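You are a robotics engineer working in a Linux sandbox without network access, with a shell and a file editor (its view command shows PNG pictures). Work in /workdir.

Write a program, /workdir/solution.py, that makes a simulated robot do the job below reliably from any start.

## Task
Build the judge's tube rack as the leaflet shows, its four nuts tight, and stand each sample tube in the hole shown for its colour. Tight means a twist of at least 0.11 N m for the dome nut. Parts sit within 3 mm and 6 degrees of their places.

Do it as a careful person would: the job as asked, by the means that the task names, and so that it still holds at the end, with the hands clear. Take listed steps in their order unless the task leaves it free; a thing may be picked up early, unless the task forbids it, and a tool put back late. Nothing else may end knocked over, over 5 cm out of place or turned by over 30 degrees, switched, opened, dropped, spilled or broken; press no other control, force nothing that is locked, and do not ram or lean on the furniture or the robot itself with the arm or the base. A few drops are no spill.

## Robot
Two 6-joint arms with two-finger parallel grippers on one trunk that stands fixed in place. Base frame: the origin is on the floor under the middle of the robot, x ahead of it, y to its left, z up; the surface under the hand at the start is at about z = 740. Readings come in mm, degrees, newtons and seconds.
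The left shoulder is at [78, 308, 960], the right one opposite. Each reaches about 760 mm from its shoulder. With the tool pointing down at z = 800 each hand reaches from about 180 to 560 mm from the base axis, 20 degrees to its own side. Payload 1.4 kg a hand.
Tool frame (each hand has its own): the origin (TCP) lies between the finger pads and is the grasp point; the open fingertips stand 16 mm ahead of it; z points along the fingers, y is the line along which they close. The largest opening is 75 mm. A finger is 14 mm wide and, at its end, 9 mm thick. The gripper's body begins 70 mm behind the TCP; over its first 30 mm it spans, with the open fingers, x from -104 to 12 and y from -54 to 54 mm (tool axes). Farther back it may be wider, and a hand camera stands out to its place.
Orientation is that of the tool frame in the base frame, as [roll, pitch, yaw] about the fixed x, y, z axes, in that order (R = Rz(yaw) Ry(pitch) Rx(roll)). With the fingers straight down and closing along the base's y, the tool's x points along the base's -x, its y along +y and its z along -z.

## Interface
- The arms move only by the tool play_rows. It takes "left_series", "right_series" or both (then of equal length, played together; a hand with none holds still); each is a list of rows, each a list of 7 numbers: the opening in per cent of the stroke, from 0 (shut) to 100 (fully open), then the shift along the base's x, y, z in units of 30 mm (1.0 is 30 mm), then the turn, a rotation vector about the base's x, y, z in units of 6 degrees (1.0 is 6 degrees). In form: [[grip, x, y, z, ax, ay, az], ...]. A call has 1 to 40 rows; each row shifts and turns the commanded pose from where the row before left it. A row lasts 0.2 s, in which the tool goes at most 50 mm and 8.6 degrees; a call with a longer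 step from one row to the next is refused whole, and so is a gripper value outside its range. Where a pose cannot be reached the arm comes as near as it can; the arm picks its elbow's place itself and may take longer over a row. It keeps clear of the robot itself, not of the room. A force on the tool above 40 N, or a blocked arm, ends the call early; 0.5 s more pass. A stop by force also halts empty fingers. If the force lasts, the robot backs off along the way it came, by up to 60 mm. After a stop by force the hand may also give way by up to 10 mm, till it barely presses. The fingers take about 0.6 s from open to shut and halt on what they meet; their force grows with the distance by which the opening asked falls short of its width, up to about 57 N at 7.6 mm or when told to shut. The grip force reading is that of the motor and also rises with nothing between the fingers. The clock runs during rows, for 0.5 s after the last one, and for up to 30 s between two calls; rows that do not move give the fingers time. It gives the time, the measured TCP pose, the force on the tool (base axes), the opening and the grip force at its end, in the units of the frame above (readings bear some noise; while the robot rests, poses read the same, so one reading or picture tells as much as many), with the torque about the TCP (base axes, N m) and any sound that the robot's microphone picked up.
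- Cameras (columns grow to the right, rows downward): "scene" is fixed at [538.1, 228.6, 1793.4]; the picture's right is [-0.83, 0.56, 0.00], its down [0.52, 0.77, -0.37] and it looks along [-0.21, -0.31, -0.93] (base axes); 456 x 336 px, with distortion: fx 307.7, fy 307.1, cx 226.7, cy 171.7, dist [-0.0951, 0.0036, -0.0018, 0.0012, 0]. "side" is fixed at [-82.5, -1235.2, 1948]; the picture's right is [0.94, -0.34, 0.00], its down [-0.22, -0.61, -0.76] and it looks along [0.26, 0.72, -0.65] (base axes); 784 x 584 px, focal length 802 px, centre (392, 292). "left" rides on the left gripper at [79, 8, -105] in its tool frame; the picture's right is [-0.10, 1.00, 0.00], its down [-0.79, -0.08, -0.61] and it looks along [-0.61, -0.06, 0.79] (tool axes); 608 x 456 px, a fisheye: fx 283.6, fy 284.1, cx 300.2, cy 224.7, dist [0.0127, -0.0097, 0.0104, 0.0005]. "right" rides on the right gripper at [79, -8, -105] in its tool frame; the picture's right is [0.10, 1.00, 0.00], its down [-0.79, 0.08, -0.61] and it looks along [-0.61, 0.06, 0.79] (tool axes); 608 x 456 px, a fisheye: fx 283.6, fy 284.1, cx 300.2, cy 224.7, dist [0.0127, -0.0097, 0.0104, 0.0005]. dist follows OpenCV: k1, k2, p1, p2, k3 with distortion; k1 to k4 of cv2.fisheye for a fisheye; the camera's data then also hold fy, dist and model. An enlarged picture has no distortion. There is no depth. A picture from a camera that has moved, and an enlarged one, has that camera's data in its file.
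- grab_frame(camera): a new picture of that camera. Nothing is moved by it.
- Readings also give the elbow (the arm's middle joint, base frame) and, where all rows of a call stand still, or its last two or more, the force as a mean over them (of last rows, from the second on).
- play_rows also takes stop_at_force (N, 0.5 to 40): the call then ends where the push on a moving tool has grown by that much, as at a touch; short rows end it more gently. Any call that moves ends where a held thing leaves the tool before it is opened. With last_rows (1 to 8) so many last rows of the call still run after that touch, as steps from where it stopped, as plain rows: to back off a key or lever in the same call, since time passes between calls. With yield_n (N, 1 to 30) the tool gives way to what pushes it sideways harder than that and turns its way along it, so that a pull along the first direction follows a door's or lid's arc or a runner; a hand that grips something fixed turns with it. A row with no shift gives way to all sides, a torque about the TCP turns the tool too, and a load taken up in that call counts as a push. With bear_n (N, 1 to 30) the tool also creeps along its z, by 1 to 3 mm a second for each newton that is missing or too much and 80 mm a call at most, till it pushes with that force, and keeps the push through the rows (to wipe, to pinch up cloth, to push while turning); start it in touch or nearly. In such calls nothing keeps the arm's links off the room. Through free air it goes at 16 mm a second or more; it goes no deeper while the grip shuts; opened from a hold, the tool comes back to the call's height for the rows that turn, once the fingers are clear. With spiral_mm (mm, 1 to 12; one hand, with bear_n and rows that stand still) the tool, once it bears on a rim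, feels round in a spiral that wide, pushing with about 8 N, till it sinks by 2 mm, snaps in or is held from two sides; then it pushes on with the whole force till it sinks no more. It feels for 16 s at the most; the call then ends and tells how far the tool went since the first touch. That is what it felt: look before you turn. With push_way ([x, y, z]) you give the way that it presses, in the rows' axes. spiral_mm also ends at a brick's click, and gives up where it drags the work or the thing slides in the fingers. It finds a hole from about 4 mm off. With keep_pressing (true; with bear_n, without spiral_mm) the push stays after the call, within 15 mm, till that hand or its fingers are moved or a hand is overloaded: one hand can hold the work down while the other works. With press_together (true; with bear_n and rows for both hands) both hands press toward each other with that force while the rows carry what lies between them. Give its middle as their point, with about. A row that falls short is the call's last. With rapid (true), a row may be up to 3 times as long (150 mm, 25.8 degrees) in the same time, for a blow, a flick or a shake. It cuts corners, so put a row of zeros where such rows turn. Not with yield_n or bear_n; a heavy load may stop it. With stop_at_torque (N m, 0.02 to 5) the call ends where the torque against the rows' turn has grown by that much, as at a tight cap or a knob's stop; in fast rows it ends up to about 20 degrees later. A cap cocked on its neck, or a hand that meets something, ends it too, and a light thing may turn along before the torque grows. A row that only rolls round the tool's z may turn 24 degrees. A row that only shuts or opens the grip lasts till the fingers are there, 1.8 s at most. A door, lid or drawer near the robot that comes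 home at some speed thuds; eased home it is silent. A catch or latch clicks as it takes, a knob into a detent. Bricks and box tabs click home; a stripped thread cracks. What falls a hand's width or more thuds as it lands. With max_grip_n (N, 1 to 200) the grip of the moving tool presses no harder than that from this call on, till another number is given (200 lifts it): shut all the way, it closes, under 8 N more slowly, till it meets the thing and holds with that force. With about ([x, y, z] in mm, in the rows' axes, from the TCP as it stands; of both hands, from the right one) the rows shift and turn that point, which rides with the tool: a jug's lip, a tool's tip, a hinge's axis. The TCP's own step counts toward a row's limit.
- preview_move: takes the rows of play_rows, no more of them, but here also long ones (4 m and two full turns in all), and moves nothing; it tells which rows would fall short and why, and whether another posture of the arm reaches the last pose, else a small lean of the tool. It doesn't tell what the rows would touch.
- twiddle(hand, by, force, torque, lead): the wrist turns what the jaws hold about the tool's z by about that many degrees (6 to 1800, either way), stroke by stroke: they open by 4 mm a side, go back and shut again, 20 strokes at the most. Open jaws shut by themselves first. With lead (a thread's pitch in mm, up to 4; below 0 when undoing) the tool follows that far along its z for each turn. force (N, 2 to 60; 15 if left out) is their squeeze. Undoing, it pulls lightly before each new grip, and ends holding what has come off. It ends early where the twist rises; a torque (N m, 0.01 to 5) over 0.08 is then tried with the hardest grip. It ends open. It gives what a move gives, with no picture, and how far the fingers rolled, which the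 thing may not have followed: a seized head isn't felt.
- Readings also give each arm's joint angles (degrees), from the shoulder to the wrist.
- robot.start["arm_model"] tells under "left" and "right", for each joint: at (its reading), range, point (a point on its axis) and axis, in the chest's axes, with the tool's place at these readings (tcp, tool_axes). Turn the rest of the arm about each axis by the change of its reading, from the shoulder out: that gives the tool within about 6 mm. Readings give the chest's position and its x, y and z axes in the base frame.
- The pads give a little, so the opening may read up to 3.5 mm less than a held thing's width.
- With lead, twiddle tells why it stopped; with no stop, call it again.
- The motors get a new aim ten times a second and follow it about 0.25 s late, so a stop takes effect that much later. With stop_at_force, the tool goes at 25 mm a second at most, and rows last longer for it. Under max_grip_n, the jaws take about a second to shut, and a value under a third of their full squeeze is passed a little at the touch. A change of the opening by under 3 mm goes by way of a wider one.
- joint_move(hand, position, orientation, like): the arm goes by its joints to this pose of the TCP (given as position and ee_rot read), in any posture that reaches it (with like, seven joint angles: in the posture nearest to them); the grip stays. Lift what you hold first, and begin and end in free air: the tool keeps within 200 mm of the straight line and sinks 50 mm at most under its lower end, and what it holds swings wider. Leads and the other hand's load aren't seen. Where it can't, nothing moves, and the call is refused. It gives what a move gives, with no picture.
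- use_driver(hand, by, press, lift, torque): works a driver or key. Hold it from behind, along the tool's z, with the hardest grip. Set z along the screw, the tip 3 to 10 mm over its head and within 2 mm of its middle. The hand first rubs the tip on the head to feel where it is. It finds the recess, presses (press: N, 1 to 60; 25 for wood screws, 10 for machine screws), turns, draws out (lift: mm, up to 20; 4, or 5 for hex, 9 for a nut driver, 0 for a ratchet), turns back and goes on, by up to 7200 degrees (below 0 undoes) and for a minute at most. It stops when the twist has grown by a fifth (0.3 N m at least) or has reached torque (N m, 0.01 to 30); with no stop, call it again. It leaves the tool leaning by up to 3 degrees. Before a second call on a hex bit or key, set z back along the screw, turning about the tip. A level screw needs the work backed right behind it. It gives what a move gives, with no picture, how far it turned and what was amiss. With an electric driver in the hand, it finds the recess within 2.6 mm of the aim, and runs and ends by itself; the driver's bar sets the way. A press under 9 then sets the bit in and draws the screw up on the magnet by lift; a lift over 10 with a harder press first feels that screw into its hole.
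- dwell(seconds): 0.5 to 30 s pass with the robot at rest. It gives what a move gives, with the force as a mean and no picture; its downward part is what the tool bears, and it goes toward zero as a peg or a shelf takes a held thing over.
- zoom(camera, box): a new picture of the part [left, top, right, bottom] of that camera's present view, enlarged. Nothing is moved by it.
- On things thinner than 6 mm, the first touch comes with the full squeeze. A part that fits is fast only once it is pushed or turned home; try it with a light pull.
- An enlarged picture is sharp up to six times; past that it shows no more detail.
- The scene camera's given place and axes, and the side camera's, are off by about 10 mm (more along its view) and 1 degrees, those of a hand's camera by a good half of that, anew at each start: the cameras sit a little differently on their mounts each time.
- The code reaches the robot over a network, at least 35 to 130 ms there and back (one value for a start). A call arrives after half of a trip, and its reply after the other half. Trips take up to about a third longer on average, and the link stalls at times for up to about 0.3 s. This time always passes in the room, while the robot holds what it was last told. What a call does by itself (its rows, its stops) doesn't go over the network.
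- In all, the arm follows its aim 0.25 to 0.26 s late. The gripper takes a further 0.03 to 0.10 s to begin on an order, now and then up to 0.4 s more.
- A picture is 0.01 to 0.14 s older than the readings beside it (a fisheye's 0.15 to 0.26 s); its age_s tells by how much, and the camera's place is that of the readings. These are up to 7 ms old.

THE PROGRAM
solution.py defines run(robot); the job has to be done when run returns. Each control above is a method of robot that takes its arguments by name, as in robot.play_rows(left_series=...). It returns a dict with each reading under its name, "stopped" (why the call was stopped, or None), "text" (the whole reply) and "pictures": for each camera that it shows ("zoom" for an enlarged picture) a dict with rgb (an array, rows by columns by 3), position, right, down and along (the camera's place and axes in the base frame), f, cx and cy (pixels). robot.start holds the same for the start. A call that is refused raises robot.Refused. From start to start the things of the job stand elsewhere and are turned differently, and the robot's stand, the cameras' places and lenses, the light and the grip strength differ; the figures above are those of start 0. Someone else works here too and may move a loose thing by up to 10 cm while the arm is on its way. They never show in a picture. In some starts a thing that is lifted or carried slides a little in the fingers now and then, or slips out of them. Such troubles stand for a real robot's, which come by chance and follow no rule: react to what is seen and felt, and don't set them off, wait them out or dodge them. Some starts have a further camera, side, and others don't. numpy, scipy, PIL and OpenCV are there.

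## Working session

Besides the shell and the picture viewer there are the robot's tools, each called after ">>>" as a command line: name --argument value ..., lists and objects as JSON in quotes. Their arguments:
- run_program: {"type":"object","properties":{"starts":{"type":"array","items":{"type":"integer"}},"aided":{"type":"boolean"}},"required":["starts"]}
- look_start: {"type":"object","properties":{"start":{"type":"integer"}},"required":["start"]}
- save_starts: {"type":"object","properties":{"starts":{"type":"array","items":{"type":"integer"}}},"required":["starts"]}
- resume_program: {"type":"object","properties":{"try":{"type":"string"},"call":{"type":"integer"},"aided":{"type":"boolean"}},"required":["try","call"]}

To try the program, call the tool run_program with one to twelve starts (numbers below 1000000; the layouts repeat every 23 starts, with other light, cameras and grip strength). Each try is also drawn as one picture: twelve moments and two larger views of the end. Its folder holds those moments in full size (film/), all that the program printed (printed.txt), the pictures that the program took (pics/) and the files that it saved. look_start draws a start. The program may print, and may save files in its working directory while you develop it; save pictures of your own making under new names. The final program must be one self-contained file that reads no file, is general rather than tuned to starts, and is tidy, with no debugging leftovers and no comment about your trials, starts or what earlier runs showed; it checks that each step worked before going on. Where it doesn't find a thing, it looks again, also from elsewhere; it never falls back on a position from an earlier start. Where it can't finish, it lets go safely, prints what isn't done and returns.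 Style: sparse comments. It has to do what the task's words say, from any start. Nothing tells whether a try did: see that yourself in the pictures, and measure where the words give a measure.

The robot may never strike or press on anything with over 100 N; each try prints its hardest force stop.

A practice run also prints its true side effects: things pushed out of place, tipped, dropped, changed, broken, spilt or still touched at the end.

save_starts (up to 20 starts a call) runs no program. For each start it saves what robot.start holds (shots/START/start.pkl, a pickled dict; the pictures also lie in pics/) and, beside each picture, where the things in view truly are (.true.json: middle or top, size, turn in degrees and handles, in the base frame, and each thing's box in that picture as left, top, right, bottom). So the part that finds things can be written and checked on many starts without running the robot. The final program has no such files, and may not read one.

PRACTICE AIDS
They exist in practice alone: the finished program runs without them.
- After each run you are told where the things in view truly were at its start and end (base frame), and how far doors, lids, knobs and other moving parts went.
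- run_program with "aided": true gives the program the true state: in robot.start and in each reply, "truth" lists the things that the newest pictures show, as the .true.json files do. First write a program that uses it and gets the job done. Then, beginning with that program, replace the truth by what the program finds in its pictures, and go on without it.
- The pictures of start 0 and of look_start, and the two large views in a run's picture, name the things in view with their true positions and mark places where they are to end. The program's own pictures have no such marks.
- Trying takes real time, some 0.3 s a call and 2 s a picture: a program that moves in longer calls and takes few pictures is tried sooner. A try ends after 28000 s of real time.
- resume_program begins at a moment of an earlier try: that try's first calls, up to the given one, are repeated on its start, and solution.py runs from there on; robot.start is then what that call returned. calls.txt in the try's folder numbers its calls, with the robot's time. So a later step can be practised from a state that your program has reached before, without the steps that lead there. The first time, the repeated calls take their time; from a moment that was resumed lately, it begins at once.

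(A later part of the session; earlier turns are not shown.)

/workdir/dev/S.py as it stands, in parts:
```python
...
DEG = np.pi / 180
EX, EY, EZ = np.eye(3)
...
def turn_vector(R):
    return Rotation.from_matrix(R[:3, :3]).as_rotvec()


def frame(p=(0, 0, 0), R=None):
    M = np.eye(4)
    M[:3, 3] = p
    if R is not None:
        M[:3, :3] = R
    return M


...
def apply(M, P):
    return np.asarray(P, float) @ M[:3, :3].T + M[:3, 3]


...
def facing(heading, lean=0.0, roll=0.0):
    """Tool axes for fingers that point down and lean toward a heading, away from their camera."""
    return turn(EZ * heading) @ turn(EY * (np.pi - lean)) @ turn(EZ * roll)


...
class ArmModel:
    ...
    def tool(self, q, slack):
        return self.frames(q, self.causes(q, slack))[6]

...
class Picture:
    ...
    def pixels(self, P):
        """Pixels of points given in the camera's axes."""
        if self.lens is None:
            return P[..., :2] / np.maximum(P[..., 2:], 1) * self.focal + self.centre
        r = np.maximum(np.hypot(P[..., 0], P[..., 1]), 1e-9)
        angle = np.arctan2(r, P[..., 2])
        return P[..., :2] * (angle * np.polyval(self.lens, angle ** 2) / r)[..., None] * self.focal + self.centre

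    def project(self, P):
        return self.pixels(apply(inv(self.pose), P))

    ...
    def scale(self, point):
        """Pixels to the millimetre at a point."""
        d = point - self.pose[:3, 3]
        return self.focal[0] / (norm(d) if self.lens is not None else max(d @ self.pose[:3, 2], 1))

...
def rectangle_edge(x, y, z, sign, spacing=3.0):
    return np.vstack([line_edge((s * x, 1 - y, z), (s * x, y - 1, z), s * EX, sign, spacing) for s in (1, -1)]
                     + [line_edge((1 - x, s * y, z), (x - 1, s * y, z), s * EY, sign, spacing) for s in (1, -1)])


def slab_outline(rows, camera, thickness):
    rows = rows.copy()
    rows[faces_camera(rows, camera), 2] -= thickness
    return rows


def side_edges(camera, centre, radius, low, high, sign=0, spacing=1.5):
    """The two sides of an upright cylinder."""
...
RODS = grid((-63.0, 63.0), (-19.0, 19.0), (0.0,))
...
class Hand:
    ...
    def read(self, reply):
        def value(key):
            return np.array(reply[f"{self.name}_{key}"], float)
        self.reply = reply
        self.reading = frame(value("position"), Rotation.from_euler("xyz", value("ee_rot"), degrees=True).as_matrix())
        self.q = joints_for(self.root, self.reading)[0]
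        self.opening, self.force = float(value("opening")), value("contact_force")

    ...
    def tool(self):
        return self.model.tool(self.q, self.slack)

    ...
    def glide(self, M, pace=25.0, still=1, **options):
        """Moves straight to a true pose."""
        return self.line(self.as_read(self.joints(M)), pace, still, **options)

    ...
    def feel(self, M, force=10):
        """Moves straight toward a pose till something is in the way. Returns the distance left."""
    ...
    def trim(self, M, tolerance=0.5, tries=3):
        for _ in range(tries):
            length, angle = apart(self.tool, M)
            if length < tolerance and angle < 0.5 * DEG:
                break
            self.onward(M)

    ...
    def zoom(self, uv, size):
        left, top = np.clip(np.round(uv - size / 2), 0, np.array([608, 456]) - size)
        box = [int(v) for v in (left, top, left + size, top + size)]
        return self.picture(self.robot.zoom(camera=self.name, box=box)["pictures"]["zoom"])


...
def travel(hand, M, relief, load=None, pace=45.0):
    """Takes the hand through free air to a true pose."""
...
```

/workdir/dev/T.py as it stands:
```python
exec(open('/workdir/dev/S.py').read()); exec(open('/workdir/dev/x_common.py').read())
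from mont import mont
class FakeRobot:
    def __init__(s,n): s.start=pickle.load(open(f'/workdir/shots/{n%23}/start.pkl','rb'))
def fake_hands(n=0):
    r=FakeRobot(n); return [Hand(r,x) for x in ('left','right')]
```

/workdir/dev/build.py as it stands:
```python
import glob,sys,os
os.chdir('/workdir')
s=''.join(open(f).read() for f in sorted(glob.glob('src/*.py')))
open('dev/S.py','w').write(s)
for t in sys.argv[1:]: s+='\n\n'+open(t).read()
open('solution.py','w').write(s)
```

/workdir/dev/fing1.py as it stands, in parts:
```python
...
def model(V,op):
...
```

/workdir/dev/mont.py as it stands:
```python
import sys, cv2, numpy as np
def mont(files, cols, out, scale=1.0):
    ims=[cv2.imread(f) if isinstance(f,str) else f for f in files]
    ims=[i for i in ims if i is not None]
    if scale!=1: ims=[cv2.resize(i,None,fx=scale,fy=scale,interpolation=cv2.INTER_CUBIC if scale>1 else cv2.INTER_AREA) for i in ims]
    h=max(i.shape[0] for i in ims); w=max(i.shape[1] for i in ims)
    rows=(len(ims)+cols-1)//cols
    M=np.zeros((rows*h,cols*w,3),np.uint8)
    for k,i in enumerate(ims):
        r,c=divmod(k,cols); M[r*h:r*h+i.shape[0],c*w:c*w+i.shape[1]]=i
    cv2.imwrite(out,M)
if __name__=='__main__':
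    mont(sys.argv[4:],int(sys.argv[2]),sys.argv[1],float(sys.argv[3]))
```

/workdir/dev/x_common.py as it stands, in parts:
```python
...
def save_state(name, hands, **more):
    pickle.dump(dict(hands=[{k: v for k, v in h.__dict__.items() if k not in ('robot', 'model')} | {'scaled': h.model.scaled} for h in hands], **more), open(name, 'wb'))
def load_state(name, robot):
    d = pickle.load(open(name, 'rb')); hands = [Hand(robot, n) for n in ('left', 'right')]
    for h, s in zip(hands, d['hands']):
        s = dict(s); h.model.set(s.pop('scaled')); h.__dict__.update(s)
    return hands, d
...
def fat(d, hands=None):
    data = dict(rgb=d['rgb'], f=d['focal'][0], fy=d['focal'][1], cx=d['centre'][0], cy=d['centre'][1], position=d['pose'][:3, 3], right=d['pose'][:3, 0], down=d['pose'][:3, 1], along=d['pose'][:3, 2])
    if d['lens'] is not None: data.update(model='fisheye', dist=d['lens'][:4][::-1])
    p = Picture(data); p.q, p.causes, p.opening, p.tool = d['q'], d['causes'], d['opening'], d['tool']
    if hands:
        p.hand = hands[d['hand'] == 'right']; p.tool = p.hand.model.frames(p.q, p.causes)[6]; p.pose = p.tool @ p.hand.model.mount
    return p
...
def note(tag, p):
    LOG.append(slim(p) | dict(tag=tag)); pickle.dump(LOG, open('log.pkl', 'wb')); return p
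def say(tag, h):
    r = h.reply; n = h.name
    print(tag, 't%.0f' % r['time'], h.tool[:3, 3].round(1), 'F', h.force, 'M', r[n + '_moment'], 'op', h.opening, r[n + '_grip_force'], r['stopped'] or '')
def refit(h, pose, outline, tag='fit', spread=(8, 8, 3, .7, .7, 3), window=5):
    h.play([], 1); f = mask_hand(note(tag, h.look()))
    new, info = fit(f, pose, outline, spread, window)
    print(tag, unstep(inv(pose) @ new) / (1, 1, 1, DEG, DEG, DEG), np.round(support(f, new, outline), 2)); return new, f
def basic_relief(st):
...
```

View /workdir/dev/m.png

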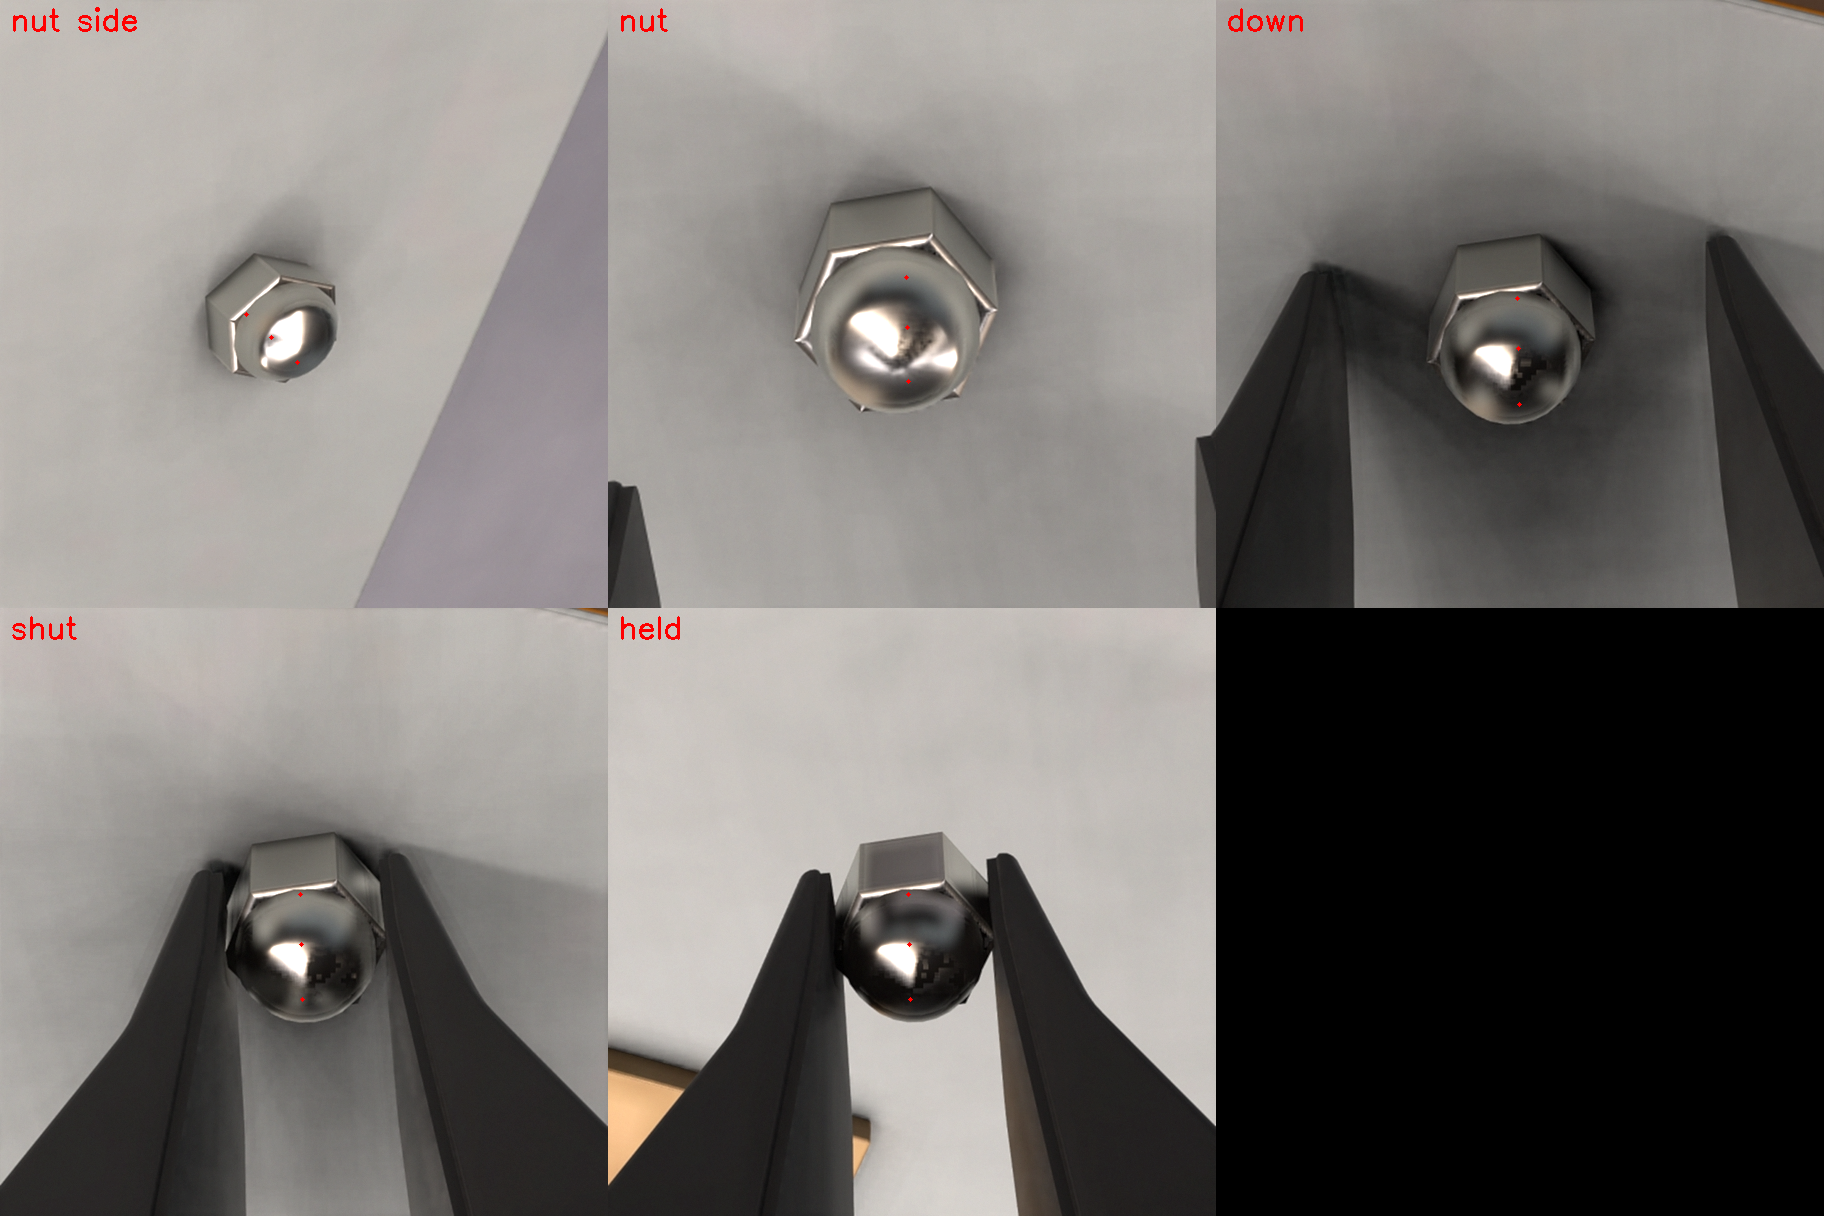

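```bash
cd /workdir/dev && python3 - <<'E'
from T import *
from scipy.optimize import least_squares
L={d['tag']:fat(d) for d in pickle.load(open('../runs/013_start1/log.pkl','rb'))}
# (picture, corner index, top?, pixel)
obs=[('nut',0,0,(224,204)),('nut',1,0,(323,187)),('nut',0,1,(225,251)),('nut',1,1,(324,235)),('nut',-1,1,(189,340)),('nut',2,1,(389,309)),('nut',-2,1,(254,411)),('nut',3,1,(351,397)),
 ('down',0,0,(243,246)),('down',1,0,(325,234)),('down',0,1,(242,297)),('down',1,1,(325,286)),('down',-1,1,(212,363)),('down',2,1,(378,340))]
def res(x):
    return np.concatenate([L[n].project(np.array([x[0]+x[3]*np.cos(x[2]-k*np.pi/3),x[1]+x[3]*np.sin(x[2]-k*np.pi/3),740+t*x[4]]))-u for n,k,t,u in obs])
o=least_squares(res,[286,379,230*DEG,9,10]); print(o.x,o.x[2]/DEG,abs(o.fun).max())
p=L['nut']; c=np.array([*o.x[:2],740]); 
for z in (10,12,13,14,15): print(z,p.project(c+EZ*z),82/p.scale(c+EZ*z))
p=L['down']
for z in (12,13,14,15): print(z,p.project(c+EZ*z),70/p.scale(c+EZ*z))
E
cat > x_e.py <<'E'
def run(robot):
    hands, st = load_state('/workdir/runs/013_start1/state0.pkl', robot); L, R = hands
    h = L; relief = basic_relief(st)
    near, far, base = [M for k, M in st['marks']]
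    rod = RODS[1]; Rr = facing(-35 * DEG)
    over = lambda z: frame(apply(base, rod + EZ * (z + 19.5)), Rr)
    tipzoom = lambda tag, size=120: note(tag, h.zoom(f.pixels(apply(inv(h.model.mount), (0, 0, 14))), size))
    travel(h, over(100), relief); h.glide(over(82)); h.trim(over(82))
    outline = lambda cam: np.vstack([slab_outline(rectangle_edge(74, 29, 4, 1), cam, 12)] + [side_edges(cam, c, 2.45, 6, 66, 0, 4) for c in RODS])
    base, f = refit(h, base, outline); tipzoom('over')
    h.trim(over(73)); base, f = refit(h, base, outline); h.trim(over(70), .3); say('ready', h); print(over(68)[:3, 3])
    print('left', h.feel(over(58), 8)); say('on', h); tipzoom('on')
    for i in range(4):
        r = robot.twiddle(hand='left', by=720, lead=0.8, torque=0.15); h.read(r); h.aim = h.reading; h.grip = h.opening; say('tw', h)
        print([l for l in r['text'].split('\n') if not l.startswith(('left_', 'right_', 'chest', 'time'))], turn_vector(h.tool[:3, :3] @ Rr.T) / DEG); tipzoom('tw')
        if r['stopped']: break
    save_state('state0.pkl', hands, **{k: st[k] for k in ('G', 'marks')})
E
python3 build.py dev/x_common.py dev/x_e.py; tail -1 ../runs/013_start1/calls.txt
```

```text
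[285.95 378.04   4.08   8.68  10.6 ] 233.54061806743104 4.0439637074964025
10 [288.94 324.17] 7.0898721856495515
12 [289.01 334.55] 7.026008459771759
13 [289.05 339.81] 6.994076596832862
14 [289.09 345.12] 6.962144733893966
15 [289.13 350.48] 6.93021287095507
12 [294.12 356.81] 7.255317772865341
13 [294.18 362.21] 7.214922298517368
14 [294.25 367.66] 7.1745268241693925
15 [294.31 373.17] 7.134131349821418
158 206.9 s zoom
```

>>> resume_program --try "013_start1" --call 158

```text
start 1: the program ran to its end; ended at 253 s after 23 calls; force stops 0; side effects: tr nut is still touched; picture: runs/014_start1/film.png
truly, at the start (base frame, mm): rack base middle [352.0, 1.0, 779.0], turned -148.0 degrees; short spacer middle [483.0, 324.0, 755.0], turned 112.0 degrees; long spacer middle [293.0, 168.0, 759.0], turned -58.0 degrees; short spacer middle [601.0, 416.0, 747.0], turned -83.0 degrees; long spacer middle [317.0, 287.0, 759.0], turned -167.0 degrees; short spacer middle [313.0, 214.0, 747.0], turned -167.0 degrees; long spacer middle [396.0, 205.0, 767.0], turned 69.0 degrees; short spacer middle [675.0, 289.0, 747.0], turned -85.0 degrees; long spacer middle [618.0, 201.0, 759.0], turned -26.0 degrees; holed acrylic plate middle [508.0, 63.0, 756.0], turned -92.0 degrees; holed acrylic plate middle [598.0, 60.0, 756.0], turned -92.0 degrees; blue-capped sample tube middle [363.0, -178.0, 802.0], turned -68.0 degrees; blue-capped sample tube middle [333.0, -238.0, 802.0], turned -68.0 degrees; green-capped sample tube middle [300.0, -155.0, 802.0], turned -68.0 degrees; green-capped sample tube middle [379.0, -220.0, 802.0], turned -68.0 degrees; yellow-capped sample tube middle [346.0, -136.0, 802.0], turned -68.0 degrees
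truly, at the end (base frame, mm): rack base middle [353.0, 1.0, 780.0], turned -148.0 degrees; short spacer middle [483.0, 324.0, 755.0], turned 112.0 degrees; long spacer middle [293.0, 168.0, 759.0], turned -58.0 degrees; short spacer middle [601.0, 416.0, 747.0], turned -83.0 degrees; long spacer middle [317.0, 287.0, 759.0], turned -167.0 degrees; short spacer middle [313.0, 214.0, 747.0], turned -167.0 degrees; long spacer middle [396.0, 205.0, 767.0], turned 69.0 degrees; short spacer middle [675.0, 289.0, 747.0], turned -85.0 degrees; long spacer middle [618.0, 201.0, 759.0], turned -26.0 degrees; holed acrylic plate middle [357.0, -5.0, 753.0], turned -148.0 degrees; holed acrylic plate middle [597.0, 59.0, 756.0], turned -92.0 degrees; blue-capped sample tube middle [363.0, -178.0, 802.0], turned -68.0 degrees; blue-capped sample tube middle [333.0, -238.0, 802.0], turned -68.0 degrees; green-capped sample tube middle [300.0, -155.0, 802.0], turned -68.0 degrees; green-capped sample tube middle [379.0, -220.0, 802.0], turned -68.0 degrees; yellow-capped sample tube middle [346.0, -136.0, 802.0], turned -68.0 degrees
fit [-1.7  -0.68  1.07  0.6   0.34  0.25] [0.82 1.  ]
fit [ 1.26  0.19 -0.26  0.11 -0.12 -0.04] [0.8 1. ]
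ready t224 [423.1  21.3 842.2] F [-0.5  0.6 -1.9] M [0.0, -0.03, -0.02] op 16.7 23.1 
[422.96  20.79 839.76]
left 5.624571796694762
on t227 [424.9  19.6 834.9] F [-3.2  2.4 -0.9] M [-0.06, -0.02, 0.0] op 16.7 23.6 stopped in row 2 (left hand): the force on the tool changed by as much as was asked; the commanded pose now lies on the row's line, as far along as the tool got
tw t253 [419.1  15.8 834.7] F [1.9 2.1 0.4] M [-0.18, -0.03, -0.02] op 14.6 13.6 the arm has no room for the strokes
['fingers rolled: 103.0', 'strokes: 5', 'stopped: the arm has no room for the strokes'] [   0.05    0.18 -123.94]
```

```bash
cd /workdir/dev && python3 - <<'E'
from T import *
L=pickle.load(open('../runs/014_start1/log.pkl','rb'))
ims=[]
for d in L:
    if d['lens'] is not None: continue
    im=cv2.convertScaleAbs(d['rgb'][:,:,::-1],alpha=1.6); cv2.putText(im,d['tag'],(10,30),0,1,(0,0,255),2); ims.append(im); print(d['q']/DEG)
mont(ims,3,'m.png',0.7)
st=pickle.load(open('../runs/014_start1/state0.pkl','rb')); print(st['hands'][0]['reply']['text'])
E
```

```text
[-37.58  60.12  43.44  75.72   2.9   -0.38]
[-37.67  59.85  47.69  71.06   2.8   -0.07]
[-43.81  42.09  80.39  56.85   2.61 117.54]
time: 253.2
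left_position: [413.0, 4.9, 833.3]
left_ee_rot: [178.2, 2.0, 18.6]
left_contact_force: [1.9, 2.1, 0.4]
left_moment: [-0.18, -0.03, -0.02]
left_opening: 14.6
left_grip_force: 13.6
left_joint angles: [43.8, 42.1, 0.0, 80.4, 56.8, 87.4, -117.5]
left_elbow: [201.9, 165.7, 1157.6]
right_position: [271.2, -464.7, 988.0]
right_ee_rot: [177.2, -0.1, 152.9]
right_contact_force: [0.0, 0.1, 0.1]
right_moment: [0.01, 0.02, 0.01]
right_opening: 74.9
right_grip_force: 0.1
right_joint angles: [-37.9, 9.0, 0.0, 93.1, 78.5, 87.3, -10.8]
right_elbow: [107.0, -338.4, 1222.6]
chest position: [-0.1, 0.0, 960.1]
chest axes: [[1.0, 0.0, 0.0], [0.0, 1.0, 0.0], [0.0, 0.0, 1.0]]
fingers rolled: 103.0
strokes: 5
stopped: the arm has no room for the strokes
```

View /workdir/dev/m.png

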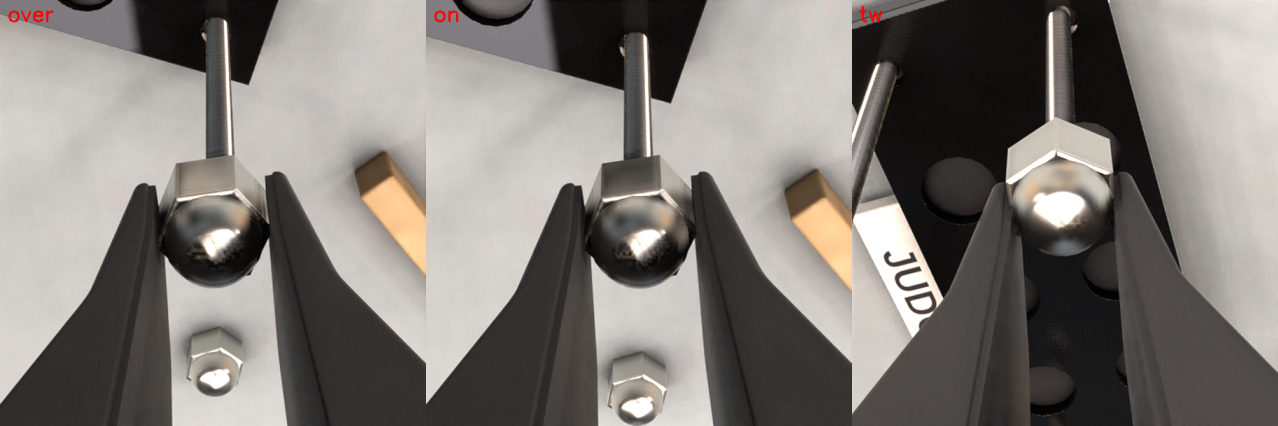

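```bash
cd /workdir && wc -l src/*.py dev/*.py && cat src/a_geom.py
```

```text
   201 src/a_geom.py
   254 src/b_vision.py
   148 src/c_hand.py
   132 src/d_room.py
    77 src/e_calib.py
   812 dev/S.py
     6 dev/T.py
     6 dev/build.py
    21 dev/cal0.py
    48 dev/cal1.py
    17 dev/fing0.py
    66 dev/fing1.py
    27 dev/geo0.py
     9 dev/geo1.py
    19 dev/geo2.py
     9 dev/hand0.py
    15 dev/hand1.py
    24 dev/kin0.py
     6 dev/lay.py
    64 dev/lib0.py
    13 dev/mont.py
    40 dev/t_cal.py
     6 dev/t_geo.py
    12 dev/tab.py
    79 dev/vis0.py
    42 dev/x_a.py
    19 dev/x_b.py
    48 dev/x_c.py
    51 dev/x_common.py
    15 dev/x_d.py
    17 dev/x_e.py
    47 dev/x_survey.py
  2350 total
"""Builds the tube rack and stands the sample tubes in it as the leaflet shows.

Lengths are in mm, angles in radians, poses are 4x4 matrices in the base frame.
"""
import copy
import itertools

import cv2
import numpy as np
from numpy.linalg import inv, norm
from scipy.spatial.transform import Rotation

DEG = np.pi / 180
EX, EY, EZ = np.eye(3)
TABLE = 740.0


# ---------------------------------------------------------------- geometry

def turn(vector):
    return cv2.Rodrigues(np.array(vector, float))[0]


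def turn_vector(R):
    return Rotation.from_matrix(R[:3, :3]).as_rotvec()


def frame(p=(0, 0, 0), R=None):
    M = np.eye(4)
    M[:3, 3] = p
    if R is not None:
        M[:3, :3] = R
    return M


def flat(p, yaw=0.0):
    return frame(p, turn(EZ * yaw))


def step(x):
    return frame(x[:3], turn(x[3:]))


def unstep(M):
    return np.r_[M[:3, 3], turn_vector(M)]


def apply(M, P):
    return np.asarray(P, float) @ M[:3, :3].T + M[:3, 3]


def shifted(M, d):
    return frame(M[:3, 3] + d, M[:3, :3])


def yaw_of(M):
    return np.arctan2(M[1, 0], M[0, 0])


def wrap(a, period=2 * np.pi):
    return (a + period / 2) % period - period / 2


def unit(v):
    return v / np.maximum(norm(v, axis=-1, keepdims=True), 1e-9)


def cross(a, b):
    a, b = np.asarray(a), np.asarray(b)
    return a[..., [1, 2, 0]] * b[..., [2, 0, 1]] - a[..., [2, 0, 1]] * b[..., [1, 2, 0]]


def adjoint(M):
    A = np.zeros((6, 6))
    A[:3, :3] = A[3:, 3:] = M[:3, :3]
    A[:3, 3:] = cross(M[:3, 3], M[:3, :3].T).T
    return A


def facing(heading, lean=0.0, roll=0.0):
    """Tool axes for fingers that point down and lean toward a heading, away from their camera."""
    return turn(EZ * heading) @ turn(EY * (np.pi - lean)) @ turn(EZ * roll)


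def grid(*axes):
    return np.stack(np.meshgrid(*axes, indexing="ij"), -1).reshape(-1, len(axes))


# ---------------------------------------------------------------- kinematics

LINKS = np.array([(0, 0, 0), (20, 0, 0), (0, 0, 264), (-60, 0, 245), (0, 0, 74), (0, 0, 35)], float)
AXES = (2, 1, 1, 1, 0, 2)
TCP = np.array([44, 0, 131.3])
LOWER = np.array([-140, -88, 2, -88, -88, -118]) * DEG
UPPER = np.array([140, 118, 175, 88, 88, 118]) * DEG
STRAIGHT = np.arctan2(60, 245)
LINK_WEIGHTS = np.array([0, 1.4, 1.0, 0.45, 0.4, 0.7]) * 9.81e-3
LINK_CENTRES = np.array([(0, 0, 0), (0, 0, 132), (-50, 0, 125), (-10, 0, 55), (0, 0, 10), (10, 0, 45)], float)


def chain(root, q, flaws=None):
    """The frames of the six joints and of the tool."""
    M, frames = frame(root), []
    for j in range(6):
        M = M @ (frame(LINKS[j]) if flaws is None else flaws[j]) @ frame(R=turn(np.eye(3)[AXES[j]] * q[j]))
        frames.append(M)
    return frames + [M @ frame(TCP)]


def joints_for(root, M):
    """Joint angles of the ideal arm, elbow up, and by how much the pose is out of its reach."""
    R = M[:3, :3]
    wrist = M[:3, 3] - R @ (TCP + LINKS[5]) - root
    swing = np.arctan2(wrist[1], wrist[0])
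    A = turn(-EZ * swing) @ R
    pitch = np.arctan2(A[0, 2], A[2, 2]) % (2 * np.pi)
    out, up = np.hypot(*wrist[:2]) - 20 - 74 * np.sin(pitch), wrist[2] - 74 * np.cos(pitch)
    upper, fore, span = 264, norm(LINKS[3]), np.hypot(out, up)
    bend = np.arccos(np.clip((span ** 2 - upper ** 2 - fore ** 2) / (2 * upper * fore), -1, 1))
    lift = np.arctan2(out, up) - np.arctan2(fore * np.sin(bend), upper + fore * np.cos(bend))
    q = [swing, lift, bend + STRAIGHT, pitch - lift - bend - STRAIGHT,
         -np.arcsin(np.clip(A[1, 2], -1, 1)), np.arctan2(A[1, 0], A[1, 1])]
    return np.array(q), span - upper - fore


def gravity_torques(frames):
    centres = np.array([apply(F, c) for F, c in zip(frames, LINK_CENTRES)])
    return np.array([cross(LINK_WEIGHTS[j:] @ (centres[j:] - frames[j][:3, 3]), -EZ) @ frames[j][:3, AXES[j]]
                     for j in range(6)])


class ArmModel:
    """Where tool and camera truly are for given joint readings.

    The parameters are a small displacement of each joint and of the camera, and for each joint
    its sag, two terms of uneven gearing and its play.
    """

    def __init__(self, root, mount):
        self.root, self.nominal_mount = root, mount
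        flaws = np.tile([0.4, 0.4, 0.4, 0.1 * DEG, 0.1 * DEG, 0.1 * DEG], (6, 1))
        flaws[0, :5] = 3, 3, 3, 0.5 * DEG, 0.5 * DEG
        flaws[range(6), 3 + np.array(AXES)] = np.array([1, 1.5, 1.5, 2.5, 2.5, 3]) * DEG
        bends = np.array([[0, 0.1, 0.15, 0.4, 0.6, 0.6], [0.2] * 6, [0.2] * 6, [0.05] * 6]) * DEG
        self.spread = np.r_[flaws.ravel(), 3, 3, 6.5, [0.37 * DEG] * 3, bends.ravel()]
        self.usual = np.r_[np.zeros(60), [-0.07 * DEG] * 6]
        self.set(np.zeros(66))

    def set(self, scaled):
        self.scaled = scaled
        x = self.usual + scaled * self.spread
        self.flaws = [frame(LINKS[j]) @ step(x[6 * j:6 * j + 6]) for j in range(6)]
        self.offsets = x[:36].reshape(6, 6)[range(6), 3 + np.array(AXES)]
        self.mount = self.nominal_mount @ step(x[36:42])
        self.bends = x[42:].reshape(4, 6)

    def causes(self, q, slack):
        return np.array([gravity_torques(chain(self.root, q)), np.sin(2 * q), np.cos(2 * q), slack])

    def frames(self, q, causes):
        return chain(self.root, q + np.sum(self.bends * causes, 0), self.flaws)

    def tool(self, q, slack):
        return self.frames(q, self.causes(q, slack))[6]

    def camera(self, q, causes):
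        """The camera's pose, and its motion in its own axes for each scaled parameter."""
        frames = self.frames(q, causes)
        pose = frames[6] @ self.mount
        back = inv(pose)
        before = [frame(self.root)] + frames[:5]
        blocks = [adjoint(back @ F @ flaw) for F, flaw in zip(before, self.flaws)]
        about = np.array([A[:, 3 + axis] for A, axis in zip(blocks, AXES)]).T
        return pose, np.hstack(blocks + [np.eye(6)] + [about * c for c in causes]) * self.spread

    def guess(self, M):
        q, short = joints_for(self.root, M)
        return q - self.offsets, short

    def solve(self, M, slack, q=None):
        """The joint readings that bring the tool to a pose, or None."""
        q = self.guess(M)[0] if q is None else q.copy()
        q[2] = max(q[2], STRAIGHT + 8 * DEG)
        causes = self.causes(q, slack)
        weights = np.array([1, 1, 1, 200, 200, 200])
        for attempt in range(10):
            frames = self.frames(q, causes)
            back = inv(frames[6])
            error = unstep(back @ M) * weights
            if norm(error) < 0.05:
                return q
            J = np.array([adjoint(back @ F)[:, 3 + axis] * weights for F, axis in zip(frames, AXES)]).T
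            q = q + np.clip(np.linalg.solve(J.T @ J + 4 * np.eye(6), J.T @ error), -0.3, 0.3)
            if attempt < 2:
                causes = self.causes(q, slack)
        return None


def joint_room(q):
    """The least angle left to a joint's end or to the straightened elbow."""
    return min((q - LOWER).min(), (UPPER - q).min(), q[2] - STRAIGHT - 3 * DEG)
```

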